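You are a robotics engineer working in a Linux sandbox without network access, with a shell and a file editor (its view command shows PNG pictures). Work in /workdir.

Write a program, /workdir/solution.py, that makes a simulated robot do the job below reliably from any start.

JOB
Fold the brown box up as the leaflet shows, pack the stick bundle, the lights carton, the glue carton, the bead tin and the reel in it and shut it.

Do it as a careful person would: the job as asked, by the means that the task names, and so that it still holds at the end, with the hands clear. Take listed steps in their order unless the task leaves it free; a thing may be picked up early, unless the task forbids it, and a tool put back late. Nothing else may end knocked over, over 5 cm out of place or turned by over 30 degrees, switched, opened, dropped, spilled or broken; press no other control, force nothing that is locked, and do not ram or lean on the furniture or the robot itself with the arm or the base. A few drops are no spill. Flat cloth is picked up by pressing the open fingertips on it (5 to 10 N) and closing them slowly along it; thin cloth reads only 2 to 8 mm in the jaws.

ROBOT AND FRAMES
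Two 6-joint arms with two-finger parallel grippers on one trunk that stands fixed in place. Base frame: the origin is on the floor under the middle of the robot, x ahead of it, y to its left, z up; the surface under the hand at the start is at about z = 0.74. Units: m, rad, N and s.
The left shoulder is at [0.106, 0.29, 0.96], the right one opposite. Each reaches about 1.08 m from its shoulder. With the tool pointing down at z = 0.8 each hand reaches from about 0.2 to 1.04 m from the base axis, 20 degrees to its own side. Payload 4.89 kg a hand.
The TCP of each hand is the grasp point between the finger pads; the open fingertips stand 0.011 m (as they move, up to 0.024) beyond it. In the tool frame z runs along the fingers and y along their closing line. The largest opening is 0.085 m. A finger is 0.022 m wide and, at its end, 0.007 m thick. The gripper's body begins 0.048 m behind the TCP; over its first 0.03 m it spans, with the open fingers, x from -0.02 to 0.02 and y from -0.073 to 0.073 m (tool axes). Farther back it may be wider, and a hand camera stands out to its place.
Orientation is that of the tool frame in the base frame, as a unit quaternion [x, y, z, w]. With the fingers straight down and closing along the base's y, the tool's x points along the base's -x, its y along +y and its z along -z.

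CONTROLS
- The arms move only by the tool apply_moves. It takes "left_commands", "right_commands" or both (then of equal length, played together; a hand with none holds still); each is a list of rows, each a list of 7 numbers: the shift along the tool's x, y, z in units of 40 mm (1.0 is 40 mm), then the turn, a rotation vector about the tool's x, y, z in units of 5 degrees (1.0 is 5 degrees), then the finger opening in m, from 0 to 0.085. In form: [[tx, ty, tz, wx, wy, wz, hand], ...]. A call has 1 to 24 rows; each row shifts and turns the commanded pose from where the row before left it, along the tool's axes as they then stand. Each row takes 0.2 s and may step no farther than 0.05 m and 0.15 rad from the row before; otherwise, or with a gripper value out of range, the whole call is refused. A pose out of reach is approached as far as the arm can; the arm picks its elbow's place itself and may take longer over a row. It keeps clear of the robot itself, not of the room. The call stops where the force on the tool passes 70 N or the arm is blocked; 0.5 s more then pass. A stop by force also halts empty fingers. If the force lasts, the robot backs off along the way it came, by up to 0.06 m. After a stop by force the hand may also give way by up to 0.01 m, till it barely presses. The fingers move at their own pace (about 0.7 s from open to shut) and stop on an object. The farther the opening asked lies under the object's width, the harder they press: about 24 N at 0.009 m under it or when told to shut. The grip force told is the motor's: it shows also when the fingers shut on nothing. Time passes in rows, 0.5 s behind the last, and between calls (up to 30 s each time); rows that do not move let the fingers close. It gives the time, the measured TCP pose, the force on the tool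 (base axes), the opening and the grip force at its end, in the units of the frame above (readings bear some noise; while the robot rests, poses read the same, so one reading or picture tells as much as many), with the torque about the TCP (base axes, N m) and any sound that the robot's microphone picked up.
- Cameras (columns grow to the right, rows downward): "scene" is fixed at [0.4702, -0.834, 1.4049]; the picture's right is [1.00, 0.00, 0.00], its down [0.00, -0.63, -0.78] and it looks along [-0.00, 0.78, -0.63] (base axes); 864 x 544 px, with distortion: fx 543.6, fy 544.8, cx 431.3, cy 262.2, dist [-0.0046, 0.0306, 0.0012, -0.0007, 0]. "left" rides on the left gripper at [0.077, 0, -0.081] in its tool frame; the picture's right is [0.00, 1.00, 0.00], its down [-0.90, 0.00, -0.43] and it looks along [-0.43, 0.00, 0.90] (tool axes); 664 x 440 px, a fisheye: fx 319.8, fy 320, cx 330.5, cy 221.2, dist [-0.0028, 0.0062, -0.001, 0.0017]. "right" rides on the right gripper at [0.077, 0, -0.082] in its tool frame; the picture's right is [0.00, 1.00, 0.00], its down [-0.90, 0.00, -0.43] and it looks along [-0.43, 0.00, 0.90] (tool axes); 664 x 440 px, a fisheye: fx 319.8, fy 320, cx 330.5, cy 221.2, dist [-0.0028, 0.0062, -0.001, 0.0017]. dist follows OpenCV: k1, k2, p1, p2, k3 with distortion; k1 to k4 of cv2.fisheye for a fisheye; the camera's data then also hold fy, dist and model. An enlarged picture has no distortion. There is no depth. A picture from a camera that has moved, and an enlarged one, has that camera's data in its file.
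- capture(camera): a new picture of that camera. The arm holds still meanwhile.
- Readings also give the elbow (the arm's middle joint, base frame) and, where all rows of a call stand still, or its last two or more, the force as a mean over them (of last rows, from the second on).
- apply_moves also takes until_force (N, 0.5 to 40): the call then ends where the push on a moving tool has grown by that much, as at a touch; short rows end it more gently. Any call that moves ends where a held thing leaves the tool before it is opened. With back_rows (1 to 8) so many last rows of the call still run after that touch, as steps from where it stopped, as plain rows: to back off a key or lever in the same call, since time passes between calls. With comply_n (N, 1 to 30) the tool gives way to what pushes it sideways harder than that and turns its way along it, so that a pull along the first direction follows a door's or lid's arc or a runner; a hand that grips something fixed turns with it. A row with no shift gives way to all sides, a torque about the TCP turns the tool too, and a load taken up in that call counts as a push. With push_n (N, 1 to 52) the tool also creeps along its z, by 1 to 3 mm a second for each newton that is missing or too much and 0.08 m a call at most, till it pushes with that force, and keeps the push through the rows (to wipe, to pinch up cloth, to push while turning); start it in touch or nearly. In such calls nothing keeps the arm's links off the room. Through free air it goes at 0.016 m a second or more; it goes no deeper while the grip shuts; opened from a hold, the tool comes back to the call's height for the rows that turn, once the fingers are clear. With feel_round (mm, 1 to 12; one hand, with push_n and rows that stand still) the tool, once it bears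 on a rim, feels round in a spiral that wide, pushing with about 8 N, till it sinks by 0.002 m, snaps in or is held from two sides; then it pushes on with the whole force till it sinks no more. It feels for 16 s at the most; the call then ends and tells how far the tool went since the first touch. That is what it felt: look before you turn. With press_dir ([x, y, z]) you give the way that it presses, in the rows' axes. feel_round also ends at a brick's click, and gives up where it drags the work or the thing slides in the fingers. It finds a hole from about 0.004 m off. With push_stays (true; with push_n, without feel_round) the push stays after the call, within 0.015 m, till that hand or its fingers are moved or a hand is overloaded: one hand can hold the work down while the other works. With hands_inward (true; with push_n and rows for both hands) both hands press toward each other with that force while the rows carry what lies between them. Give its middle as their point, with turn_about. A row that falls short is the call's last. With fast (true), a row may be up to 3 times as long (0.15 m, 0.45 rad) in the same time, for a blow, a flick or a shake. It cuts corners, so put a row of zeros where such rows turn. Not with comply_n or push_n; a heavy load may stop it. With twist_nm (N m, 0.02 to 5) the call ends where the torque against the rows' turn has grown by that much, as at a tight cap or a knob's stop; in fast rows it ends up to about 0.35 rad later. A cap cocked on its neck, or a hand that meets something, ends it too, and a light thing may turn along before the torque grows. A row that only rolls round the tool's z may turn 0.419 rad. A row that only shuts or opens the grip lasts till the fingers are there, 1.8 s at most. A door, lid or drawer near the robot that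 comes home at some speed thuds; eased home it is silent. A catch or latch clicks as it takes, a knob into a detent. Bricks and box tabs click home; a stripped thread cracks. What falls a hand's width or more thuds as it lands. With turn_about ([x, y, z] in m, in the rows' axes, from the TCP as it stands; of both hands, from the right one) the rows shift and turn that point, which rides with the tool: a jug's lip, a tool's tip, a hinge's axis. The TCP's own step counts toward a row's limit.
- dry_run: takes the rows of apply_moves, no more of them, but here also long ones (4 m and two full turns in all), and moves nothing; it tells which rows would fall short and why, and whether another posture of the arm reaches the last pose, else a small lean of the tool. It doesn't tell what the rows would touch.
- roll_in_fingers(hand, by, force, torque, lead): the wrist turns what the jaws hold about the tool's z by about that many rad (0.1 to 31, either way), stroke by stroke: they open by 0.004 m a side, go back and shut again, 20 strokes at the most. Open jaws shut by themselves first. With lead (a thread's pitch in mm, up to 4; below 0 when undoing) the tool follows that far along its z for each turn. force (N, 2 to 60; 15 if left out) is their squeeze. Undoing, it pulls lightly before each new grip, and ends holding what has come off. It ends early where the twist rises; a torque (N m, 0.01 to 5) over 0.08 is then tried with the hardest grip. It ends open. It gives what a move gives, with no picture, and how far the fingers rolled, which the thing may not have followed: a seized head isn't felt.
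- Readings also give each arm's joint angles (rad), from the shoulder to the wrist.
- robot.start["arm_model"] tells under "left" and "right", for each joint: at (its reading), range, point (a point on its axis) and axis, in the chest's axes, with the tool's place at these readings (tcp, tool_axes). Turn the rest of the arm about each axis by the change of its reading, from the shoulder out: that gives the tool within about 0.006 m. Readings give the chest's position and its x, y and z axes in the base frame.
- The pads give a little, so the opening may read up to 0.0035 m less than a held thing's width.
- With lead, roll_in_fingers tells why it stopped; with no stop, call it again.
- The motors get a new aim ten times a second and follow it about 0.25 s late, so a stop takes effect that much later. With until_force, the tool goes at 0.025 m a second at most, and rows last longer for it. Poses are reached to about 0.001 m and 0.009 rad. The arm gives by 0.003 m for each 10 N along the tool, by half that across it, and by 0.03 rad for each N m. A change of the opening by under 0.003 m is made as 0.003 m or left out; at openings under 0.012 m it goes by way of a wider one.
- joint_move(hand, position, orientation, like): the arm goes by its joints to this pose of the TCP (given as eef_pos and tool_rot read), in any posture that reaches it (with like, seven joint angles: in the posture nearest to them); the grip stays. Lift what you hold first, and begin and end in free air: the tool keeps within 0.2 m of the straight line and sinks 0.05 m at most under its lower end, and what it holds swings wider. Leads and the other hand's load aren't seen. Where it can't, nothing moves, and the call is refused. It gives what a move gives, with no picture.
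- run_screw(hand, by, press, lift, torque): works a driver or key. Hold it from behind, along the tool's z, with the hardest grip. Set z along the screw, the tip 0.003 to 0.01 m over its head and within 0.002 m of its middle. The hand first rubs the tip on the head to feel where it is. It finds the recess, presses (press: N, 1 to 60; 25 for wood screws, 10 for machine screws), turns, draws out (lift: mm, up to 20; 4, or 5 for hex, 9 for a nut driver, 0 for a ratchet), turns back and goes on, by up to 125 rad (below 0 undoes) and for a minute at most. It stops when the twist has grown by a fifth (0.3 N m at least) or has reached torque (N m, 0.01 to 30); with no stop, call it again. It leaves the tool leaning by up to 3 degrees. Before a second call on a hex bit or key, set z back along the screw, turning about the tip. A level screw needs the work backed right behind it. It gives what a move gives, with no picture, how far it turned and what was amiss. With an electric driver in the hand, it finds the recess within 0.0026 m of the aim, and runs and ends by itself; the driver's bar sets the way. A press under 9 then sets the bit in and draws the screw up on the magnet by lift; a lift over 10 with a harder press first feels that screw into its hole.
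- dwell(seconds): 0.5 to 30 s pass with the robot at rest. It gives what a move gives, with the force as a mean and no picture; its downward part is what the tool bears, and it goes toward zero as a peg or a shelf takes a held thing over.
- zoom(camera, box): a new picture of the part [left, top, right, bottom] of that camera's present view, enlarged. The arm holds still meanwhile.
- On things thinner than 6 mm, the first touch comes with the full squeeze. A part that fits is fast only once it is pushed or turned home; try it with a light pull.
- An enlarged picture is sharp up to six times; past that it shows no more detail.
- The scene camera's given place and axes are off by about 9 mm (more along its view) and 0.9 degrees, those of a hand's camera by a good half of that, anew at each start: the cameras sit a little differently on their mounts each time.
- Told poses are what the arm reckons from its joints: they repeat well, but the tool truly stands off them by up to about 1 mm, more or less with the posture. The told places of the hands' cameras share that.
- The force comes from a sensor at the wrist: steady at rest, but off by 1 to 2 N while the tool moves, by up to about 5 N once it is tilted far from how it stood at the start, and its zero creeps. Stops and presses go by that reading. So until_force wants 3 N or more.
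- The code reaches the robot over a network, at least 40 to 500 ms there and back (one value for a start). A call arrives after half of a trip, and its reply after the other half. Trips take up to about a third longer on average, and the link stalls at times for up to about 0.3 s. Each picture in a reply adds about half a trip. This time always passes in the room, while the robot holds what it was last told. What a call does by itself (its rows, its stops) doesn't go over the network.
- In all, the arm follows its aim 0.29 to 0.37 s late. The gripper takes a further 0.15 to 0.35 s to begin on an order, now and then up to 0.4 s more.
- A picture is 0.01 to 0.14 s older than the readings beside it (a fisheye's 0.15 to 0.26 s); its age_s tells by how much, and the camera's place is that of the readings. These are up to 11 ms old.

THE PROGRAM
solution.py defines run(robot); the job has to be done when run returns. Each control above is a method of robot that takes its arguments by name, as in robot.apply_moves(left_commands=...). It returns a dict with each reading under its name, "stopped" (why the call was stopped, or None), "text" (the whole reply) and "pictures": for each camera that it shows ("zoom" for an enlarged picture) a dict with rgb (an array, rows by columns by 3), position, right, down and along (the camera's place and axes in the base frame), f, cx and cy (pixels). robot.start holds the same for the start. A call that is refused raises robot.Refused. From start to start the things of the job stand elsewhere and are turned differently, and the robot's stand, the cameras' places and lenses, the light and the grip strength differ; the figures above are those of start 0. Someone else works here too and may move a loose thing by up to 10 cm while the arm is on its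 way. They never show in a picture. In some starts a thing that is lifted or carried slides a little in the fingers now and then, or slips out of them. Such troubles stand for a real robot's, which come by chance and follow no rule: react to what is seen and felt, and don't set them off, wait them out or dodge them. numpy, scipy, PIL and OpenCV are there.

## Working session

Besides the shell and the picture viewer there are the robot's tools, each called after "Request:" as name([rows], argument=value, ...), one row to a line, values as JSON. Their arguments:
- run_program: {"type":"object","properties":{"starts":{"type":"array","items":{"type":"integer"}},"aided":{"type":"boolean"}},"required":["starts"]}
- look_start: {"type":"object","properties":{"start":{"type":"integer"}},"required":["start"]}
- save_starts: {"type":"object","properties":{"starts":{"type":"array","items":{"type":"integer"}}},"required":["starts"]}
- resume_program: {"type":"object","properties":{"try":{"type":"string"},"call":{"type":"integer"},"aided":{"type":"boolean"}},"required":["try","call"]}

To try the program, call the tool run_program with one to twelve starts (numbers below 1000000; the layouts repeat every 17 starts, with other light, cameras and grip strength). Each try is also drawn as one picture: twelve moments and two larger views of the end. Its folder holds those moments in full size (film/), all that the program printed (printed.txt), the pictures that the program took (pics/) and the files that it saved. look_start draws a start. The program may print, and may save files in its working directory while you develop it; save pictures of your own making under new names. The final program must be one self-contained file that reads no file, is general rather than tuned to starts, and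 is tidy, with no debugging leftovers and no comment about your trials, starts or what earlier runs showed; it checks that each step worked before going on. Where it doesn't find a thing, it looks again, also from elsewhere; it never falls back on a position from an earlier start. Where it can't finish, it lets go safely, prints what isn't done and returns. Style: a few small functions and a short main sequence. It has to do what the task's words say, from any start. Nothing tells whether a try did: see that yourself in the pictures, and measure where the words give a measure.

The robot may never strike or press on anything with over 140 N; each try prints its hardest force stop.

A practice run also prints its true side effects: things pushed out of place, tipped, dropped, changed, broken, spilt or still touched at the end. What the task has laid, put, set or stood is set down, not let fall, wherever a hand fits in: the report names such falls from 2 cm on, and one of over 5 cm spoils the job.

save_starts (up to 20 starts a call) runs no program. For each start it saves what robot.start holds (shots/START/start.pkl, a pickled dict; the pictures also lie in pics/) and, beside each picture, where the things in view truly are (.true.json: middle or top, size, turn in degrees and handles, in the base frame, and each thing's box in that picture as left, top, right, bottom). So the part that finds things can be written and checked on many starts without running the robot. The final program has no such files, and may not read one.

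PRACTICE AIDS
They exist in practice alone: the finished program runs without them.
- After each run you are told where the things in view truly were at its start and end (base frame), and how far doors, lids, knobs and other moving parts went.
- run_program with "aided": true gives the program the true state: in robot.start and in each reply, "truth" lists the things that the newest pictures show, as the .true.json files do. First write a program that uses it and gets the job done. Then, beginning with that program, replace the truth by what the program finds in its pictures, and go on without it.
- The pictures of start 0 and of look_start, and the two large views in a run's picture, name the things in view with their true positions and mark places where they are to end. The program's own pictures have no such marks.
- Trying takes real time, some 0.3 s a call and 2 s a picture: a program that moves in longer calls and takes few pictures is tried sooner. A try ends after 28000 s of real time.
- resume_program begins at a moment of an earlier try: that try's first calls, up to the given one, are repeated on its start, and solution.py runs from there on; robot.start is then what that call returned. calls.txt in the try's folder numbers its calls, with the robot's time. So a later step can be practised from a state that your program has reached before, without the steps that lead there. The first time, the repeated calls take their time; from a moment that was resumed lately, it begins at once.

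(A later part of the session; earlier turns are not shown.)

```bash
cd /workdir && sed -n '480,860p' solution.py
```

```text
        low = self.arms.travel_height - TABLE_Z + 40
        for point in ((-10, y, low), (-50, y, low + 70), (30, y, low + 110)):
            moved = self.measure(self.view(hand, point), expected)
            if moved is not None:
                return moved
        raise Failed("the box could not be made out")

    def park(self, *hands):
        for hand in hands:
            self.arms.rise(hand)
        self.arms.hover(self.frame, **{h: (-20, 300 * SIDES[h], 250) for h in hands})

    def calibrate(self):
        """Finds how the cameras sit on their mounts, from pictures of the blank from far apart and turned about."""
        views = []
        for hand, side in SIDES.items():
            x, y, _ = from_base(hand, self.frame[:3, 3])
            facing = np.degrees(np.arctan2(y, x)) - heading(self.frame) + 12 * side
            views += [self.view(hand, (0, y * side - 40, z), yaw)
                      for y, z, yaw in ((210, 230, 0), (60, 260, facing + 100), (60, 260, facing - 100), (-40, 180, 0))]
            self.park(hand)
        self.arms.mounts[:] = 0
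        self.frame, _, agreeing = fit(views, align(views[-1], self.frame, self.angles), self.angles, calibrate=True)
        if agreeing < 60:
            raise Failed("the pictures of the blank do not agree")


# ---------------------------------------------------------------- the workplace

TABLE = rectangle(-400, 400, -655, 655)
TRAY = rectangle(-95, 95, -150, 150)
LEAFLET_DRAWINGS = ((100, 43, 53, 32), (-100, 41, 37, 30), (-152, 121, 45, 27), (54, 120, 30, 26), (149, 190, 42, 17))


def locate(views, layer, template, angles, cell=8):
    """Searches the whole workplace coarsely, then finely round the best place."""
    layers = {view: getattr(view, layer) for view in views}
    frame, _ = search(layers, *template, on_table(650, -50, 0), 72 * cell, cell, angles)
    return search(layers, *template, frame, 30, 3, np.arange(-4, 4.1, 0.5))


def table_template():
    points, weights = straddling(*border(TABLE, 40), 12)
    near = points[:, 0] < 100
    return points[near], -weights[near]


def leaflet_template():
    """Points in and around the brown drawings of the leaflet, which leans back from its foot at x = 0."""
    points, weights = [], []
    for y, z, half_width, half_height in LEAFLET_DRAWINGS:
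        for size, weight in ((0.6, 1), (1.45, -1)):
            for angle in range(0, 360, 45):
                height = 10 * round((z + size * half_height * sin(angle)) / 10)
                points.append((0.577 * height, y + size * half_width * cos(angle), height))
                weights.append(weight)
    return points, weights


def blank_template():
    points, normals = (np.concatenate(parts) for parts in zip(*(border(p[3], 20) for p in PANELS.values())))
    outer = [all(cv2.pointPolygonTest(np.float32(p[3]), tuple(point[:2]), False) < 0 for p in PANELS.values())
             for point in points + 10 * normals]
    return straddling(points[outer], normals[outer], 10)


def survey(arms):
    """Finds the table, the leaflet, the tray and the flat box; looks from elsewhere if one of them stays unclear."""
    wanted = {"table": ("tan", table_template(), range(-88, 90, 2)),
              "leaflet": ("tan", leaflet_template(), range(-80, 81, 4)),
              "tray": ("green", straddling(*border(TRAY, 25), 12), range(-90, 90, 5)),
              "box": ("tan", blank_template(), range(-80, 81, 3))}
    views = []
    for x, y in ((430, 280), (360, 200), (520, 360)):
        for tilt in (10, -30):
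            arms.travel(**{h: (pose((x, y * SIDES[h], 1200), leaned(0, tilt)), 0.0) for h in HANDS})
            views += [snap(arms, h) for h in HANDS]
        found = {name: locate(views, *how) for name, how in wanted.items()}
        unclear = [name for name, (_, score) in found.items() if score < 0.35]
        if not unclear:
            return {name: frame for name, (frame, _) in found.items()}
    raise Failed("could not find the " + " or the ".join(unclear))


def holder(hand, x, y, lean):
    """Where and how a hand holds the box down: leaning to its own side, camera outward."""
    side = SIDES[hand]
    return hand, (x, y, CARD), leaned(-lean * side, 0, -90 * side)


def ear_push(side, end, angle):
    """Where and how a fingertip pushes an ear: low down, so that its side wall is not pushed over."""
    along = np.array([-side * sin(angle), end * cos(angle), 0])
    normal = np.array([side * cos(angle), end * sin(angle), 0])
    lean = np.interp(angle, [-18, 20, 75, 110, 150], [5, 12, 24, 24, 18])
    half = 11 * abs(normal[0]) + 9 * abs(normal[1])
    corner = np.array([side * (SIDE_X + 1), end * EAR_Y, 5 + half * sin(lean)])
    turn = Rotation.from_rotvec(np.cross([0, 0, 1], normal) * lean, degrees=True).as_matrix()
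    return corner + 44 * along + (CARD / 2 + half * cos(lean)) * normal, turn @ DOWN


def steps():
    """The steps in their order; for each the holding hand's pose, then the other poses that need most room."""
    table = {}
    for side in (1, -1):
        table["side", side] = [holder("left", -45 * side, 35, 35), ("right", (150.8 * side, 35, 0), DOWN),
                               ("right", (142 * side, 35, 5), leaned(-10 * side))]
    for side, end in ((-1, 1), (-1, -1), (1, -1), (1, 1)):
        hand, other = HANDS[::end]
        table["ear", side, end] = [holder(other, 0, -25 * end, 22),
                                   *((hand, *ear_push(side, end, angle)) for angle in range(-24, 151, 29))]
    table["front"] = [holder("right", 0, -20, 30), ("left", (0, 212, 0), leaned(yaw=-90)),
                      ("left", (0, 200, 20), leaned(-26, -10, -90)), ("left", (-35, 75, 60), leaned(0, -15)),
                      ("right", (45, 20, 80), leaned(15, 10, 90))]
    table["back"] = [holder("left", 0, 25, 20), ("right", (0, -361, 0), leaned(yaw=90)),
                     ("right", (0, -340, 60), leaned(32, 0, 90))]
    table["wing", 1] = [("left", (-25, -230, CARD), leaned(-22, -25)), ("right", (137.4, -235, 0), DOWN),
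                        ("right", (45, -235, 20), DOWN), ("left", (0, -10, 110), leaned(-10, 0, -90))]
    table["wing", -1] = [holder("left", 35, -195, 27), ("right", (-137.4, -225, 0), DOWN),
                         ("right", (-128, -225, 5), leaned(10))]
    table["flap"] = [holder("left", 0, -195, 27), ("right", (0, -361, 0), leaned(yaw=90)),
                     ("right", (0, -290, 40), DOWN)]
    table["finish"] = [("left", (0, -60, 10), DOWN), ("left", (22, -20, 10), leaned(yaw=-90)),
                       ("left", (0, 105, 55), leaned(-40, 0, -90)), ("left", (0, 50, 53), leaned(-8, 0, -90)),
                       ("right", (0, -380, 60), leaned(35)), ("right", (0, -240, 170), leaned(35)),
                       ("right", (0, -130, 190), leaned(35)), ("right", (0, -60, 110), leaned(35))]
    return table


STEPS = steps()


def outside(frame, boxes, points, low, high):
    """How far points of the box's frame lie outside a rectangle of another frame, for many places of the box."""
    relative = np.linalg.inv(frame) @ boxes
    local = points @ np.swapaxes(relative[..., :2, :3], -1, -2) + relative[..., None, :2, 3]
    return np.maximum(low - local, local - high).max(-1)


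def clearance(place, boxes, points, radius):
    """The least gap between balls that ride with the box and the leaflet, the filled tray or the robot's bench."""
    points = np.asarray(points, float)
    foot = np.c_[0.577 * np.maximum(points[:, 2] - 0.5 * radius, 0), np.full(len(points), -210)]
    tray = outside(place["tray"], boxes, points, TRAY[0], TRAY[2]) + 1000 * (points[:, 2] - radius > 35)
    bench = outside(np.eye(4), boxes, points, (-999, -999), (160, 999)) + 1000 * (points[:, 2] - radius > 60)
    return np.min([outside(place["leaflet"], boxes, points, foot, (193, 210)), tray, bench], (0, -1)) - radius


def support(place, boxes, points):
    return -outside(place["table"], boxes, np.asarray(points, float), TABLE[0], TABLE[2]).max(-1)


def reach_margin(hand, matrix):
    """How far a pose is from the arm's limits and from the other arm's base."""
    radius, _, twist = posture(hand, matrix)
    stretch, other = posture(hand, pose((0, 0, 70)) @ matrix)[1], posture(HANDS[hand == "left"], matrix)[0]
    return np.min([radius - 278, 812 - stretch, 3 * (172 - abs(twist)), (other - 310) / 2], 0)


def room_to_lie(box, boxes):
    places = folded(np.eye(4), {**box.angles, "base": 0, "back": 0})
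    outline = np.concatenate([carry(places[name], np.r_[level(panel[3]), border(panel[3], 25)[0]])
                              for name, panel in PANELS.items() if name[0] != "tab" and name not in ("base", "rim")])
    feet = (-70, 70, 0), (70, 70, 0), (0, -200, 0)
    return np.minimum(clearance(box.place, boxes, outline, 0), support(box.place, boxes, feet))


def room_to_work(box, boxes, step):
    place, held = box.place, np.array(STEPS[step][0][1])
    margins = [support(place, boxes, [held + (x, 0, 0) for x in (-45, 45)])]
    for hand, point, rotation in STEPS[step]:
        margins.append(reach_margin(hand, boxes @ tips(np.eye(4), point, rotation, 0)[0]) - box.arms.reserve)
        margins.append(clearance(place, boxes, [point + rotation @ (0, y, 0) for y in (-15, 15)], 13))
        margins.append(clearance(place, boxes, [point + rotation @ (x, 0, -122) for x in (-15, 65)], 40))
        if point[2] == 0:
            margins.append(support(place, boxes, [point + rotation @ (0, y, 0) for y in (-21, 21)]))
    return np.min(margins, 0)


def best_place(box, step):
    """A place for the box that has room for this step, serves the next ones too and is not far off."""
    turns = np.arange(-45, 46, 5.0) if box.angles["back"] < 10 else np.zeros(1)
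    x, y, turn = np.meshgrid(np.arange(-200, 201, 10.0), np.arange(-200, 201, 10.0), turns, indexing="ij")

    def moved(x, y, turn):
        zero, one = np.zeros_like(x), np.ones_like(x)
        rows = [cos(turn), -sin(turn), zero, x], [sin(turn), cos(turn), zero, y], [zero, zero, one, zero]
        return box.frame @ np.moveaxis([*rows, [zero, zero, zero, one]], (0, 1), (-2, -1))
    boxes, order = moved(x, y, turn), list(STEPS)
    lying = room_to_lie(box, boxes)
    score = -0.05 * np.hypot(x, y) - 0.2 * abs(turn) - 8 * (np.hypot(x, y) + abs(turn) > 0) - 8 * (turn != 0)
    for later, name in enumerate(order[order.index(step):]):
        margin = np.clip(np.minimum(lying, room_to_work(box, boxes, name)), -60, 14)
        score += 4 * margin + 8 * np.minimum(margin - 4, 0) if later == 0 else 0.3 * 0.8 ** later * margin
        if step == "back":
            score += 2 * np.minimum(margin.max((0, 1)), 10)
    parts = np.linspace(0, 1, 8)
    for k in np.argsort(-score, None):
        way = room_to_lie(box, moved(parts * x.flat[k], parts * y.flat[k], parts * turn.flat[k]))
        if way.min() >= min(way[0], 3) - 1:
            return boxes.reshape(-1, 4, 4)[k]


def press_down(arms, depth, **waypoints):
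    """Lands fingertips on the card; a touch on the way down means that the box is not where it was seen."""
    arms.travel(**{h: shifted(w, (0, 0, 65)) for h, w in waypoints.items()})
    if arms.go(touch=8, **{h: shifted(w, (0, 0, 7)) for h, w in waypoints.items()}):
        raise Failed("the box was not where it had been seen")
    arms.go(step=5, **{h: shifted(w, (0, 0, -depth)) for h, w in waypoints.items()})


def slide(box, goal):
    """Drags the box under lightly pressing fingertips; the second hand, on the lid, turns it."""
    spots = {"left": (0, 15, CARD), "right": (0, -235, CARD)} if box.angles["back"] < 10 else {"left": (-12, -19, CARD)}
    press_down(box.arms, 3.2, **{h: within_reach(h, box.frame, spot) for h, spot in spots.items()})
    start, turn = box.frame, heading(goal) - heading(box.frame)
    with suppress(Failed):  # if the drag is cut short, the look that follows tells how far it got
        for part in np.linspace(0, 1.06, 2 + int(apart(start, goal, 4) / 30))[1:]:
            box.frame = on_table(*(start[:2, 3] + part * (goal - start)[:2, 3]), heading(start) + part * turn)
            box.arms.go(step=8, **{h: shifted(within_reach(h, box.frame, spots[h]), (0, 0, -3.2)) for h in spots})
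    box.arms.go(step=10, **{h: shifted(box.arms.aim[h], (0, 0, 20)) for h in spots})
    box.park(*spots)
    box.look("right")


def make_room(box, step, least=6):
    """Slides the box to where the step has room, if it lacks that where the box lies."""
    def room(frame):
        return min(room_to_lie(box, frame), room_to_work(box, frame, step))
    if room(box.frame) >= least and step != "back":
        return
    goal = best_place(box, step)
    for _ in range(8):
        off, askew = np.linalg.norm(goal[:2, 3] - box.frame[:2, 3]), abs(heading(goal) - heading(box.frame))
        if off < 3 or off < 25 and askew < 4 and room(box.frame) >= min(6, room(goal) - 3):
            return
        box.park("right")
        slide(box, goal)
        if box.angles["back"] >= 10:
            goal = best_place(box, step)


# ---------------------------------------------------------------- folding

class Scoop:
    """Lifts the free edge of a panel with two fingertips and swings the panel about its crease.

    Its frame lies on the table under the crease, with x pointing from the free edge to the crease."""

    OPENING, SPAN = 30.0, 43.0

    def __init__(self, box, step, most_lean):
        self.arms, self.most_lean, self.angle = box.arms, most_lean, box.angles[step]
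        self.hand, point, rotation = STEPS[step][1]
        crease, across = (np.array([*part, 0]) for part in PANELS[step][1:3])
        distance = (point - crease) @ across
        local = pose(point - distance * across, rot("z", np.degrees(np.arctan2(-across[1], -across[0]))))
        self.frame, self.reach, self.upright = box.frame @ local, distance - 18, local[:3, :3].T @ rotation

    def at(self, x, z, yaw=0.0, roll=0.0, lean=0.0, finger=0.0, depth=0.0):
        rotation = rot("z", -yaw) @ rot("x", roll) @ rot("y", -min(lean, self.most_lean)) @ self.upright
        corner = self.upright.T @ (11, finger * self.SPAN / 2, depth)
        return tips(self.frame, (x, finger * self.SPAN / 2, z), rotation, self.OPENING, corner)

    def on_arc(self, angle, short=0.0, lean=0.0, depth=0.0, **how):
        radius = self.reach - short
        return self.at(-radius * cos(angle) - 1.5 * sin(angle), 1.5 + radius * sin(angle) - 1.5 * cos(angle),
                       lean=lean, depth=depth, **how)

    def go(self, path, step=6.0):
        self.arms.go(step=step, **{self.hand: path})

    def swing(self, arc, step=6.0):
        self.go([self.on_arc(*at) for at in arc], step)

    def push(self):
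        return -(self.frame[:3, 0] @ self.arms.force(self.hand))

    def lift_edge(self):
        """One finger presses on the edge and drags it up while the other stays low, swings in and takes over."""
        first = {"yaw": 4.0, "finger": 1}
        self.arms.travel(**{self.hand: self.at(-self.reach - 7, 10, **first)})
        if self.angle > 20:
            return
        self.go(self.at(-self.reach - 6, -0.8, **first), 4)
        idle, x = self.push(), -self.reach + 3.5
        for _ in range(4):
            self.go(self.at(x, -0.8, **first), 4)
            missing = 13 - (self.push() - idle)
            if missing < 2:
                break
            x += min(missing / 3, 2.5)
        else:
            raise Failed("a fingertip missed the edge of the card")
        roll = np.degrees(np.arcsin(7.5 / self.SPAN))
        self.go([self.at(x, -0.8 + 7.5 * k / 2, roll=roll * k / 2, **first) for k in (1, 2)]
                + [self.at(x - 3, 8, yaw=-6, roll=roll, lean=6, finger=1)])
        self.frame = self.frame @ pose((x + self.reach - 5, 0, 0))
        self.go([self.on_arc(np.degrees(height / self.reach), short, lean, 6, roll=r, finger=-1, yaw=-10)
                 for height, short, r, lean in ((10, 4.5, roll, 13), (16, 4, roll, 22), (24, 3, 0, 27))])


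def overfold(box, step, top):
    """Folds a short panel well past its place and holds it there, since it springs back by two fifths."""
    scoop = Scoop(box, step, 0)
    scoop.lift_edge()
    scoop.swing([(48, 2, 0, 7), (60, 0, 0, 9), (72, 0, 0, 10)] + [(a, 11.5) for a in (*range(88, top, 16), top)])
    box.arms.wait(12)
    scoop.swing([(a, 11.5) for a in range(top - 20, int(0.6 * top) - 35, -15)], 10)


def fold_ear(box, step):
    def at(angle, lift=0.0):
        return shifted(tips(box.frame, *ear_push(*step[1:], angle), 0), (0, 0, lift))
    arms, hand = box.arms, STEPS[step][1][0]
    arms.travel(**{hand: at(-24, 12)})
    arms.go(step=8, **{hand: [at(a) for a in range(-18, 151, 12)]})
    arms.wait(12)
    arms.go(step=12, **{hand: [at(a) for a in range(135, 59, -15)] + [at(60, 80)]})


def raise_front(box, step):
    scoop = Scoop(box, step, 90)
    scoop.lift_edge()
    scoop.swing([(22, 3, 27, 7), (35, 2, 25, 8), (50, 1, 22, 10), (70, 0, 18, 12)]
                + [(a, 14, 15) for a in (85, 95, 102)], 8)
    box.arms.wait(5)
    scoop.swing([(a, 14, 15) for a in (85, 70, 55, 42)], 10)


def astride(box, y, z, opening, lean=0.0):
    """Waypoint with the fingers on either side of the front wall, given by the tip of the inner one."""
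    return tips(box.frame, (-35, y, z), rot("y", -15) @ leaned(-lean), opening, (0, -opening / 2, 0))


def roll_front(box):
    """One finger leads the inner wall over the ears, the other backs the front wall; then they pinch.

    The path spirals inward, so that the crease of the inner wall takes more of the bend than that of the rim."""
    arms, at = box.arms, partial(astride, box)
    if box.angles["inner"] < 20:
        path = [at(WALL_Y + 98 * cos(a) + 12, 2 + 98 * sin(a), 44, 5) for a in (box.angles["front"] - 15, 65, 80)]
        path += [at(y, z, 44) for y, z in ((94, 104), (75, 102), (60, 91), (51, 75), (49, 58))]
    else:
        path = [at(y, 77, 60, 40) for y in (100, 72, 54, 46)] + [at(46, 66, 54, 25), at(49, 56, 46, 5)]
    arms.travel(left=path[0])
    box.angles.update(rim=45, inner=55)
    arms.go(step=5, left=path[1:])
    arms.go(step=2.5, left=[at(*point) for point in ((51, 49, 40), (55, 42, 34), (65, 33, 24), (74, 29, 14.5))])
    for z in range(30, 47, 4):  # pulling up frees tabs that have dug into the bottom
        arms.go(left=[(at(79, z, 9.5)[0], 5.0)] * 4)
        if arms.opening("left") < 11.5:
            return arms.go(left=(arms.tcp("left"), 5.0))
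    raise Failed("the inner wall did not close on the ears")


def lock_front(box):
    """Presses the rim of the pinched wall down, so that the tabs go into their slots."""
    def at(y, z):
        return tips(box.frame, (45, y, z), rot("y", 10) @ leaned(15, 0, 90), 0)
    arms = box.arms
    arms.go(step=20, right=shifted(arms.aim["right"], (0, 0, 70)))
    arms.glide(right=[at(20, 110), at(81, 80)])
    idle = arms.force("right")[2]
    for z in range(52, 25, -2):
        arms.go(step=4, right=at(81, z))
        if arms.force("right")[2] - idle > (38 if arms.clicked else 52):
            break
    arms.go(left=[(arms.aim["left"][0], 30.0)] * 4)
    arms.go(step=4, right=[at(81, z - 2)] * 3)
    arms.go(step=15, right=[at(81, 80), at(-30, 160)])


def fold_front(box, step):
    if box.angles["front"] < 35:
        raise_front(box, step)
        box.look("left", 110, {"front": 55})
    if box.angles["front"] < 35:
        raise Failed("the front wall did not come up")
    box.arms.clicked = False
    try:
```

```bash
cd /workdir && sed -n '860,1175p' solution.py
```

```text
    try:
        roll_front(box)
        lock_front(box)
    finally:
        if not box.arms.clicked:  # a wall that springs back would cling to the fingers
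            box.arms.go(step=5, left=astride(box, 14, 40, 85))
    box.angles.update({name: 90 for name in ("rim", "inner", ("side", 1), ("side", -1), ("ear", 1, 1), ("ear", -1, 1))})
    box.park("right")


def raise_back(box, step):
    scoop = Scoop(box, step, 90)
    scoop.lift_edge()
    scoop.swing([(a, 2, lean, depth) for a, lean, depth in
                 ((10, 30, 10), (20, 32, 14), (30, 32, 16), (40, 30, 18), (50, 25, 18), (60, 20, 20), (70, 15, 20))]
                + [(a, 22, 12) for a in (80, 90, 103)], 15)
    box.arms.travel_height = 970
    box.arms.wait(12)
    scoop.swing([(a, 22, 12) for a in (90, 78, 66, 54)] + [(45, 10, 30), (36, 10, 30), (33, -25, 30)], 20)


def lid_sweep(box, step):
    """Waypoints by which the holding hand lays the raised lid flat on the table."""
    _, (x, y, _), rotation = STEPS[step][0]
    return [tips(box.frame, rot("x", -angle) @ (x, y + WALL_Y, 9) - (0, WALL_Y, 0), rotation, 0)
            for angle in (75, 60, 45, 30, 15, 5, 0)]


def level_base(box):
    """Laying the lid flat rocks the tray up; a light push on the front wall brings it back if it stays there."""
    path = [tips(box.frame, rot("x", angle) @ (0, 170, 56) - (0, WALL_Y, 0), leaned(-10, 0, -90), 0)
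            for angle in range(46, 0, -9)]
    box.arms.travel(left=path[0])
    box.arms.go(step=10, left=path)
    box.park("left")
    box.angles.update(base=0, back=30)
    box.look("right", -40)


def fold(box, step):
    """One crease: make room, hold the box down, look, fold, look again and let go."""
    action, expected, least = {
        "side": (partial(overfold, top=146), 82, 72), "ear": (fold_ear, 86, 60), "front": (fold_front, 90, 84),
        "back": (raise_back, 40, 22), "wing": (partial(overfold, top=160), 93, 87),
        "flap": (partial(overfold, top=100), 56, 45)}[step if isinstance(step, str) else step[0]]
    arms, ((holding, point, rotation), (working, *_), *_) = box.arms, STEPS[step]
    on_lid = PANELS[step][0] == "lid"
    beside = (-330 if on_lid else 85 * SIDES[working])
    make_room(box, step)
    box.park(working)
    if on_lid:
        sweep = lid_sweep(box, step)
        arms.travel(**{holding: sweep[0]})
        arms.go(step=12, **{holding: sweep})
        arms.go(step=5, **{holding: shifted(sweep[-1], (0, 0, -18))})
        box.angles.update(base=30, back=0)
    else:
        press_down(arms, 8, **{holding: tips(box.frame, point, rotation, 0)})
    try:
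        if box.look(working, beside) > 20:
            raise Failed("the box was moved")
        action(box, step)
        box.look(working, beside, {step: expected})
    finally:
        box.park(working)
        if on_lid:
            arms.go(step=10, **{holding: sweep[::-1]})
            level_base(box)
        box.park(holding)
    if box.angles[step] < least:
        raise Failed(f"{step} stands at only {box.angles[step]:.0f} degrees")


# ---------------------------------------------------------------- packing

THINGS = {  # colour, size (the jaws close along its y), place and turn in the box
    "stick bundle": ("wood", (113, 33, 20), (0, -60, 0)),
    "lights carton": ("blue", (38, 64, 20), (-45, 10, 0)),
    "glue carton": ("yellow", (76, 24, 19), (20, 16.5, 0)),
    "bead tin": ("red", (39, 39, 19), (22, -19.5, 90)),
    "reel": ("wood", (36, 36, 20), (20, 51, 90))}
HOVER = pose((0, 0, -70))


def typical(layer, where, otherwise):
    return np.median(layer[where]) if where.any() else otherwise


def colour_layer(view, colour, box):
    """1 where a thing of that colour may lie, -1 where not, 0 where the picture cannot tell.

    What is warmer than the table, or paler than the tray or the card, is wood, or else a label or glare."""
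    redness, yellowness, bright = -view.greenness, view.warmth + view.greenness, view.rgb.max(2)
    classes = {"blue": yellowness < -0.06, "red": redness - 0.6 * yellowness > 0.25,
               "green": (redness < -0.05) & (yellowness < 0.45), "yellow": yellowness - 1.5 * redness > 0.38}
    kind = np.select(list(classes.values()), list(classes), "plain")
    plain, places = kind == "plain", folded(box.frame, box.angles)
    dim = (bright < 45) | plain & (bright < 0.45 * np.percentile(bright, 90))
    lid = silhouette(view, places, ["lid", "flap", ("wing", 1), ("wing", -1)]) > 0
    walls = silhouette(view, places, list(PANELS)[1:]) > 0
    bottom = (silhouette(view, places, ["base"]) > 0) & ~walls
    tray, table = (view.hull(carry(box.place[name], border(np.array(outline) * part, 30)[0])) > 0
                   for name, outline, part in (("tray", TRAY, 0.9), ("table", TABLE, 0.97)))
    layer = np.where(kind == colour, 1.0, -1.0)
    empty = (bottom & plain & ~dim & (view.warmth < typical(view.warmth, bottom & plain, 0) - 0.2)).sum() < 60
    paleness = -1 if empty else view.paleness()
    if colour == "wood":
        stand = [(x, y, z) for y in range(-220, 221, 55) for x, z in ((-10, 0), (75, 140), (150, 270), (200, 0))]
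        ground = typical(view.warmth, table & plain & ~dim & (view.warmth < 0.36), 0.2)
        layer[plain & (view.warmth > ground + 0.17)] = 1
        layer = np.select([lid, bottom & plain, walls & plain], [0, paleness, np.maximum(paleness, 0)], layer)
        layer[~table | (view.hull(carry(box.place["leaflet"], stand)) > 0)] = 0
    else:
        layer[plain & (walls | bottom & (paleness == 1))] = 0
    layer[dim] = 0
    layer[tray & plain & ~walls & (bright > min(1.5 * typical(bright, tray, 0), 240))] = colour == "wood"
    return layer.astype(np.float32)


class Thing:
    """One of the things to be packed, and where the left hand's camera last saw it."""

    def __init__(self, name, box, things):
        self.name, self.box, self.arms, self.things = name, box, box.arms, things
        self.colour, self.size, self.spot = THINGS[name]
        self.round = self.size[0] == self.size[1]
        self.frame, self.guess, self.width = None, None, 0.0
        self.packed = self.astray = False

    def footprint(self):
        x, y = self.size[0] / 2, self.size[1] / 2
        return [(x * cos(a), y * sin(a)) for a in range(0, 360, 15)] if self.round else rectangle(-x, x, -y, y)

    def mask(self, view, frame):
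        points = np.r_[border(self.footprint(), 12)[0], level(self.footprint())]
        return view.hull(carry(frame, np.r_[points, points + (0, 0, self.size[2])]))

    def layer(self, view):
        """Its colour in a view, less the things that are easier to tell."""
        layer = colour_layer(view, self.colour, self.box)
        for other in self.things[:self.things.index(self)]:
            if other.frame is not None:
                layer = np.minimum(layer, 1 - other.mask(view, other.frame))
        return layer

    def refine(self, layers, frame):
        """Shifts and turns the thing's outline till it covers most of its colour."""
        layers = {view: cv2.GaussianBlur(layer, None, 1.5) for view, layer in layers.items()}

        def moved(x):
            return frame @ pose((*x[:2], 0), rot("z", 0 if self.round else x[2]))

        def misfit(x):
            return -sum((layer * self.mask(view, moved(x))).sum() for view, layer in layers.items())
        options = {"initial_simplex": 4 * np.eye(4, 3, -1), "xatol": 0.1, "fatol": 2}
        return moved(minimize(misfit, np.zeros(3), method="Nelder-Mead", options=options).x)

    def sight(self, views, centre):
        """Searches the views round a frame; tells whether the thing is there."""
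        layers = {view: self.layer(view) for view in views}
        points, weights = straddling(*border(self.footprint(), 8), 6)
        turns = [0] if self.round else range(-90, 90, 6)
        frame, score = search(layers, points + (0, 0, 0.7 * self.size[2]), weights, centre, 220, 4, turns)
        worth_a_look = score > 0.38 and clearance(self.box.place, frame, [(0, 0, 250)], 100) > 0
        self.guess = frame[:2, 3] if worth_a_look else None
        if score > 0.55:
            self.frame = self.refine(layers, frame)
        return score > 0.55

    def sight_all(self, views, centre):
        """Places all things that are still to be packed; tells whether this one was seen."""
        return self in [thing for thing in self.things if not thing.packed and thing.sight(views, centre)]

    def look_round(self, centre, height, aside):
        """Looks at a spot from two places, because of glare; tells whether the thing was seen."""
        frame, views = on_table(*centre, 0) @ pose((0, 0, CARD)), []
        for y in (-aside, aside):
            self.arms.hover(frame, left=(10, y, height))
            views.append(snap(self.arms, "left"))
        return self.sight_all(views, frame)

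    def find(self):
        """Looks over the tray first, then all round, and more closely where the thing may be."""
        tray, box = self.box.place["tray"][:2, 3], self.box.frame[:2, 3]
        for centre in (tray, box, (tray + box) / 2, tray - (120, 0), tray + (0, 150), tray + (120, 0), box - (150, 0)):
            if self.look_round(centre, 280, 60) or self.guess is not None and self.look_round(self.guess, 190, 25):
                return
        raise Failed(f"the {self.name} was not to be seen")

    def is_before_fingers(self):
        view = snap(self.arms, "left")
        layer = self.layer(view)
        seen = self.refine({view: layer}, self.frame)
        inside = layer[(self.mask(view, seen) > 0.5) & (layer != 0)]
        change = np.linalg.inv(self.frame) @ seen
        shift = np.hypot(change[0, 3] * min(1, 40 / self.size[0]), change[1, 3])
        return shift + 0.5 * abs(heading(change)) < 8 and (inside == 1).sum() > 0.25 * len(inside)

    def is_in_box(self):
        outline = carry(np.linalg.inv(self.box.frame) @ self.frame, border(self.footprint(), 12)[0])
        return abs(outline[:, :2]).max() < WALL_Y

    def obstacles(self, leeway=0):
        """Points on the outlines of the other things and, with some leeway, on the box's walls."""
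        outlines = [(t.frame, t.footprint()) for t in self.things if t is not self and t.frame is not None]
        outlines += [(self.box.frame, rectangle(-82 - d, 82 + d, -84 - d, 84 + d)) for d in {-leeway, leeway}]
        return np.concatenate([carry(frame, border(corners, 6)[0]) for frame, corners in outlines])

    def jaw_room(self, matrix, obstacles):
        half = np.array([11, self.size[1] / 2 + 21])
        return outside(matrix, np.eye(4), obstacles, -half, half).min()

    def grasp(self, frame, turns, obstacles=((0, 0, 0),)):
        """The TCP pose round the thing, lying at a frame, that has most room and that the arm reaches best."""
        def ease(matrix):
            camera = carry(matrix, [(-15, 0, -98), (65, 0, -98)]) - (0, 0, TABLE_Z)
            return (min(reach_margin("left", matrix), clearance(self.box.place, np.eye(4), camera, 40),
                        4 * self.jaw_room(matrix, obstacles), 40)
                    - 0.1 * abs(posture("left", matrix)[2] - posture("left", self.arms.aim["left"][0])[2]))
        return max((tips(frame, (0, 0, 5), leaned(yaw=turn), self.size[1])[0] for turn in turns), key=ease)

    def hover(self, grip, opening):
        self.arms.glide(left=self.arms.over("left", (grip @ HOVER, opening), (grip @ HOVER)[2, 3]))

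    def nudge(self, turns):
        """Drags the thing by its top to the nearest place where the jaws have room."""
        arms, half, obstacles = self.arms, np.array(self.size[:2]) / 2, self.obstacles(16)
        solid = np.r_[self.obstacles(), carry(self.box.place["tray"], border(0.96 * np.array(TRAY), 6)[0])]

        def merit(shift):
            frames = [pose(part * shift) @ self.frame for part in (0, 0.5, 1)]
            gaps = [outside(frame, np.eye(4), solid, -half, half).min() for frame in frames]
            return (min(self.jaw_room(self.grasp(frames[-1], turns, obstacles), obstacles), 10)
                    - 0.1 * np.linalg.norm(shift) + 3 * min(0, min(gaps) - min(gaps[0], 3)))
        shift = max((r * np.array([cos(a), sin(a), 0]) for r in (12, 24, 36, 50) for a in range(0, 360, 20)), key=merit)
        top = tips(pose(self.frame[:3, 3]), (0, 0, self.size[2]), arms.aim["left"][0][:3, :3], 0)
        arms.glide(left=[shifted(top, (0, 0, 40))] * 3)
        if arms.go(touch=4, left=shifted(top, (0, 0, -10))):
            arms.go(step=5, left=[shifted(arms.aim["left"], by + (0, 0, -2)) for by in (0 * shift, 1.1 * shift)])
            self.frame = pose(shift) @ self.frame

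    def approach(self):
        """Hovers over the thing and looks again, until it lies still and free; returns the pose to grip it in."""
        turns = range(0, 360, 30 if self.round else 180)
        for _ in range(6):
            before = self.frame
            self.hover(self.grasp(before, turns, self.obstacles(16)), min(self.size[1] + 30, 85))
            self.sight_all([snap(self.arms, "left")], before)
            grip = self.grasp(self.frame, turns, self.obstacles(16))
            if apart(before, self.frame, 0.5) < 20:
                if self.jaw_room(grip, self.obstacles(16)) > 0 or self.is_in_box():
                    break
                self.nudge(turns)
        return grip

    def pick(self, grip):
        """Takes the thing and lifts it; returns how far it sits off the fingers' middle."""
        arms, width = self.arms, self.size[1]
        arms.glide(left=[(grip @ pose((0, 0, -45)), width + 18)])
        arms.go(touch=5, left=(grip, width + 18))
        if arms.tcp("left")[2, 3] - grip[2, 3] > 6 or not (self.is_in_box() or self.is_before_fingers()):
            raise Failed(f"the {self.name} was no longer where it had been seen")
        arms.go(left=[(arms.aim["left"][0], 0)] * 3)
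        self.width = arms.opening("left")
        if not min(self.size) - 5 < self.width < width + 3:
            raise Failed(f"the {self.name} is not between the fingers")
        arms.carrying = True
        arms.go(step=20, left=[(grip @ HOVER, 0)] * 3)
        frame, view = arms.tcp("left") @ np.linalg.inv(tips(np.eye(4), (0, 0, 5), DOWN, width)[0]), snap(arms, "left")
        seen = self.refine({view: self.layer(view)}, frame)
        return (np.linalg.inv(seen) @ frame)[0, 3]

    def is_held(self):
        return abs(self.arms.opening("left") - self.width) < 6

    def lower(self, grip):
        """Lowers the thing on a pose; tells whether it came to rest there, or on a thing that lies astray."""
        most = 26 if any(thing.astray for thing in self.things) else 16
        touched = self.arms.go(touch=4, left=(grip @ pose((0, 0, 6)), 0))
        return touched and self.arms.tcp("left")[2, 3] - grip[2, 3] < most and self.is_held()

    def release(self):
        self.arms.carrying = False
        opened = self.arms.aim["left"][0], self.size[1] + 7
        self.arms.go(step=15, left=[opened] * 4 + [shifted(opened, (0, 0, 90))])

    def put(self, offset):
        """Carries the thing over its place, looks at the box again and lowers it; tells whether it rests there."""
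        for _ in range(3):
            self.frame = self.box.frame @ pose((*self.spot[:2], CARD), rot("z", self.spot[2]))
            goal = self.grasp(self.frame, (0, 180)) @ pose((-offset, 0, 0))
            self.hover(goal, 0)
            if (self.box.measure(snap(self.arms, "right")) or 0) < 4:
                break
        return self.lower(goal)


def pack(box, thing):
    """Sets a thing in its place in the box, or back where it lay if it does not get there."""
    thing.find()
    grip = thing.approach()
    if thing.is_in_box() and thing.jaw_room(grip, thing.obstacles(10)) < 0:
        thing.packed = thing.astray = True  # it has slipped into the box and lies where the fingers have no room
        return
    try:
        thing.packed = thing.put(thing.pick(grip))
        if not thing.packed and thing.is_held():
            thing.hover(grip, 0)
            thing.lower(grip)
    finally:
        box.arms.carrying &= thing.is_held()
    thing.release()
    if not thing.packed:
        raise Failed(f"the {thing.name} did not come to rest on the bottom of the box")
```

Request:
run_program(starts=[218,219,220,221,222,223,224,225,226,227,228,229])

```text
start 218: the program ran to its end; ended at 1230 s after 514 calls; force stops 0; side effects: none; picture: runs/075_start218/film.png
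truly, at the start (base frame, m): brown box middle [0.475, -0.282, 0.741], turned -179.0 degrees; stick bundle middle [0.429, 0.234, 0.754], turned 40.0 degrees; brown box inside top [0.475, -0.284, 0.743], turned -179.0 degrees; lights carton middle [0.476, 0.179, 0.754], turned 40.0 degrees; glue carton middle [0.518, 0.129, 0.753], turned 40.0 degrees; bead tin middle [0.529, 0.05, 0.753], turned 40.0 degrees; reel middle [0.593, 0.104, 0.754], turned 40.0 degrees; brown box left side middle [0.582, -0.279, 0.741], turned to -0.0 degrees (shut 90.0, open 0.0); brown box left back ear middle [0.584, -0.391, 0.741], turned to 0.0 degrees (shut 90.0, open 0.0); brown box back wall middle [0.477, -0.394, 0.741], turned to -0.0 degrees (shut 90.0, open 0.0); brown box left front ear middle [0.579, -0.167, 0.741], turned to -0.0 degrees (shut 90.0, open 0.0); brown box front wall middle [0.472, -0.17, 0.741], turned to -0.0 degrees (shut 90.0, open 0.0); brown box wall top middle [0.471, -0.141, 0.741], turned to -0.0 degrees (shut 90.0, open 0.0); brown box right side middle [0.367, -0.285, 0.741], turned to -0.0 degrees (shut 90.0, open 0.0); green picking tray middle [0.494, 0.158, 0.745], turned 40.0 degrees; brown box inner wall middle [0.47, -0.112, 0.741], turned to -0.0 degrees (shut 90.0, open 0.0)
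truly, at the end (base frame, m): brown box middle [0.537, -0.251, 0.741], turned 178.0 degrees; stick bundle middle [0.534, -0.311, 0.753], turned -2.0 degrees; brown box inside top [0.537, -0.253, 0.743], turned 178.0 degrees; lights carton middle [0.492, -0.239, 0.753], turned 89.0 degrees; glue carton middle [0.558, -0.234, 0.752], turned -2.0 degrees; bead tin middle [0.56, -0.269, 0.752], turned -22.0 degrees; reel middle [0.56, -0.198, 0.753], turned -52.0 degrees; green picking tray middle [0.494, 0.158, 0.745], turned 40.0 degrees; brown box wall top middle [0.54, -0.168, 0.792], turned to 92.2 degrees (shut 90.0, open 0.0); brown box front wall middle [0.54, -0.164, 0.767], turned to 89.5 degrees (shut 90.0, open 0.0); brown box inner wall middle [0.539, -0.171, 0.767], turned to 87.0 degrees (shut 90.0, open 0.0); brown box lid flap middle [0.539, -0.176, 0.766], turned to 85.6 degrees (shut 90.0, open 0.0); brown box back wall middle [0.535, -0.339, 0.767], turned to 87.6 degrees (shut 90.0, open 0.0); brown box right back ear middle [0.482, -0.333, 0.767], turned to 89.4 degrees (shut 90.0, open 0.0); brown box left back ear middle [0.588, -0.336, 0.767], turned to 89.4 degrees (shut 90.0, open 0.0); brown box lid middle [0.537, -0.258, 0.79], turned to 94.1 degrees (shut 90.0, open 0.0)
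truly, parts that move: brown box left side turns from 90 (shut) to 0 (open) degrees: -0 at the start, -0 to 141.2 on the way, 89.6 at the end; brown box left back ear turns from 90 (shut) to 0 (open) degrees: 0 at the start, -13.6 to 147.2 on the way, 89.4 at the end; brown box back wall turns from 90 (shut) to 0 (open) degrees: -0 at the start, -0 to 90.5 on the way, 87.6 at the end; brown box left front ear turns from 90 (shut) to 0 (open) degrees: -0 at the start, -13.7 to 146.1 on the way, 89.6 at the end; brown box front wall turns from 90 (shut) to 0 (open) degrees: -0 at the start, -0 to 92.7 on the way, 89.5 at the end; brown box wall top turns from 90 (shut) to 0 (open) degrees: -0 at the start, -0 to 94.4 on the way, 92.2 at the end; brown box right side turns from 90 (shut) to 0 (open) degrees: -0 at the start, -0 to 141.3 on the way, 89.6 at the end; brown box inner wall turns from 90 (shut) to 0 (open) degrees: -0 at the start, -0 to 120.2 on the way, 87 at the end

start 219: the program ran to its end; ended at 1360 s after 549 calls; force stops 0; side effects: none; picture: runs/075_start219/film.png
truly, at the start (base frame, m): brown box middle [0.567, -0.274, 0.741], turned -173.0 degrees; stick bundle middle [0.64, 0.289, 0.754], turned 1.0 degrees; brown box inside top [0.568, -0.276, 0.743], turned -173.0 degrees; lights carton middle [0.641, 0.217, 0.754], turned 1.0 degrees; glue carton middle [0.641, 0.151, 0.753], turned 1.0 degrees; bead tin middle [0.6, 0.083, 0.753], turned 1.0 degrees; reel middle [0.684, 0.084, 0.754], turned 1.0 degrees; brown box left side middle [0.674, -0.261, 0.741], turned to -0.0 degrees (shut 90.0, open 0.0); brown box front wall middle [0.553, -0.163, 0.741], turned to -0.0 degrees (shut 90.0, open 0.0);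 brown box left front ear middle [0.659, -0.149, 0.741], turned to -0.0 degrees (shut 90.0, open 0.0); brown box wall top middle [0.55, -0.134, 0.741], turned to -0.0 degrees (shut 90.0, open 0.0); brown box leaflet middle [0.855, -0.249, 0.873], turned -84.0 degrees; brown box inner wall middle [0.546, -0.106, 0.741], turned to -0.0 degrees (shut 90.0, open 0.0); brown box back wall middle [0.582, -0.386, 0.741], turned to -0.0 degrees (shut 90.0, open 0.0); brown box right side middle [0.461, -0.288, 0.741], turned to -0.0 degrees (shut 90.0, open 0.0); brown box left back ear middle [0.688, -0.372, 0.741], turned to 0.0 degrees (shut 90.0, open 0.0)
truly, at the end (base frame, m): brown box middle [0.553, -0.238, 0.741], turned -171.0 degrees; stick bundle middle [0.561, -0.297, 0.753], turned 9.0 degrees; brown box inside top [0.553, -0.239, 0.743], turned -171.0 degrees; lights carton middle [0.51, -0.233, 0.753], turned -81.0 degrees; glue carton middle [0.569, -0.218, 0.752], turned 9.0 degrees; bead tin middle [0.577, -0.251, 0.752], turned -49.0 degrees; reel middle [0.565, -0.181, 0.753], turned -80.0 degrees; brown box wall top middle [0.54, -0.155, 0.792], turned to 92.0 degrees (shut 90.0, open 0.0); brown box front wall middle [0.54, -0.152, 0.767], turned to 89.4 degrees (shut 90.0, open 0.0); brown box right front ear middle [0.488, -0.163, 0.767], turned to 89.6 degrees (shut 90.0, open 0.0); brown box inner wall middle [0.541, -0.159, 0.767], turned to 87.2 degrees (shut 90.0, open 0.0); brown box lid flap middle [0.541, -0.163, 0.767], turned to 85.9 degrees (shut 90.0, open 0.0); green picking tray middle [0.641, 0.189, 0.745], turned 1.0 degrees; brown box back wall middle [0.567, -0.324, 0.767], turned to 87.6 degrees (shut 90.0, open 0.0); brown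 box right back ear middle [0.513, -0.328, 0.767], turned to 89.4 degrees (shut 90.0, open 0.0); brown box left back ear middle [0.618, -0.312, 0.767], turned to 89.4 degrees (shut 90.0, open 0.0)
truly, parts that move: brown box left side turns from 90 (shut) to 0 (open) degrees: -0 at the start, -0 to 140.5 on the way, 89.5 at the end; brown box front wall turns from 90 (shut) to 0 (open) degrees: -0 at the start, -0 to 92.2 on the way, 89.4 at the end; brown box left front ear turns from 90 (shut) to 0 (open) degrees: -0 at the start, -12.3 to 145.8 on the way, 89.6 at the end; brown box wall top turns from 90 (shut) to 0 (open) degrees: -0 at the start, -0 to 94.4 on the way, 92 at the end; brown box inner wall turns from 90 (shut) to 0 (open) degrees: -0 at the start, -0 to 121.9 on the way, 87.2 at the end; brown box back wall turns from 90 (shut) to 0 (open) degrees: -0 at the start, -0 to 90.5 on the way, 87.6 at the end; brown box right side turns from 90 (shut) to 0 (open) degrees: -0 at the start, -0 to 141.5 on the way, 89.5 at the end; brown box left back ear turns from 90 (shut) to 0 (open) degrees: 0 at the start, -12.3 to 147.2 on the way, 89.4 at the end

start 220: the program ran to its end; ended at 1342 s after 563 calls; force stops 0; side effects: none; picture: runs/075_start220/film.png
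truly, at the start (base frame, m): brown box middle [0.402, -0.059, 0.741], turned 160.0 degrees; stick bundle middle [0.598, 0.368, 0.754], turned -7.0 degrees; brown box inside top [0.401, -0.06, 0.743], turned 160.0 degrees; lights carton middle [0.59, 0.296, 0.754], turned -7.0 degrees; glue carton middle [0.582, 0.231, 0.753], turned -7.0 degrees; bead tin middle [0.533, 0.169, 0.753], turned -7.0 degrees; reel middle [0.616, 0.159, 0.754], turned -7.0 degrees; green picking tray middle [0.587, 0.268, 0.745], turned -7.0 degrees; brown box leaflet middle [0.707, -0.134, 0.873], turned -81.0 degrees; brown box left side middle [0.502, -0.096, 0.741], turned to -0.0 degrees (shut 90.0, open 0.0); brown box left front ear middle [0.541, 0.01, 0.741], turned to -0.0 degrees (shut 90.0, open 0.0); brown box left back ear middle [0.463, -0.201, 0.741], turned to 0.0 degrees (shut 90.0, open 0.0); brown box inner wall middle [0.461, 0.1, 0.741], turned to -0.0 degrees (shut 90.0, open 0.0); brown box front wall middle [0.441, 0.047, 0.741], turned to -0.0 degrees (shut 90.0, open 0.0); brown box wall top middle [0.451, 0.074, 0.741], turned to -0.0 degrees (shut 90.0, open 0.0); brown box back wall middle [0.363, -0.164, 0.741], turned to -0.0 degrees (shut 90.0, open 0.0)
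truly, at the end (base frame, m): brown box middle [0.478, -0.05, 0.741], turned 176.0 degrees; stick bundle middle [0.473, -0.11, 0.753], turned -4.0 degrees; brown box inside top [0.478, -0.052, 0.743], turned 176.0 degrees; lights carton middle [0.433, -0.035, 0.753], turned -94.0 degrees; glue carton middle [0.499, -0.033, 0.752], turned -4.0 degrees; bead tin middle [0.5, -0.067, 0.752], turned -70.0 degrees; reel middle [0.503, 0.003, 0.753], turned -70.0 degrees; green picking tray middle [0.587, 0.268, 0.745], turned -7.0 degrees; brown box wall top middle [0.484, 0.033, 0.792], turned to 92.5 degrees (shut 90.0, open 0.0); brown box front wall middle [0.484, 0.037, 0.767], turned to 89.5 degrees (shut 90.0, open 0.0); brown box right front ear middle [0.432, 0.037, 0.767], turned to 89.6 degrees (shut 90.0, open 0.0); brown box inner wall middle [0.484, 0.03, 0.767], turned to 86.7 degrees (shut 90.0, open 0.0); brown box lid flap middle [0.483, 0.025, 0.767], turned to 85.7 degrees (shut 90.0, open 0.0); brown box back wall middle [0.472, -0.137, 0.767], turned to 87.6 degrees (shut 90.0, open 0.0); brown box right back ear middle [0.42, -0.13, 0.767], turned to 89.4 degrees (shut 90.0, open 0.0); brown box left back ear middle [0.526, -0.137, 0.767], turned to 89.4 degrees (shut 90.0, open 0.0)
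truly, parts that move: brown box left side turns from 90 (shut) to 0 (open) degrees: -0 at the start, -0 to 140.7 on the way, 89.6 at the end; brown box left front ear turns from 90 (shut) to 0 (open) degrees: -0 at the start, -12.7 to 146.5 on the way, 89.6 at the end; brown box left back ear turns from 90 (shut) to 0 (open) degrees: 0 at the start, -12.7 to 145.1 on the way, 89.4 at the end; brown box inner wall turns from 90 (shut) to 0 (open) degrees: -0 at the start, -0 to 121.9 on the way, 86.7 at the end; brown box front wall turns from 90 (shut) to 0 (open) degrees: -0 at the start, -0 to 92.9 on the way, 89.5 at the end; brown box wall top turns from 90 (shut) to 0 (open) degrees: -0 at the start, -0 to 95.3 on the way, 92.5 at the end; brown box back wall turns from 90 (shut) to 0 (open) degrees: -0 at the start, -0 to 90.5 on the way, 87.6 at the end; brown box lid flap turns from 90 (shut) to 0 (open) degrees: 0 at the start, 0 to 97.4 on the way, 85.7 at the end

start 221: the program ran to its end; ended at 1410 s after 531 calls; force stops 0; side effects: none; picture: runs/075_start221/film.png
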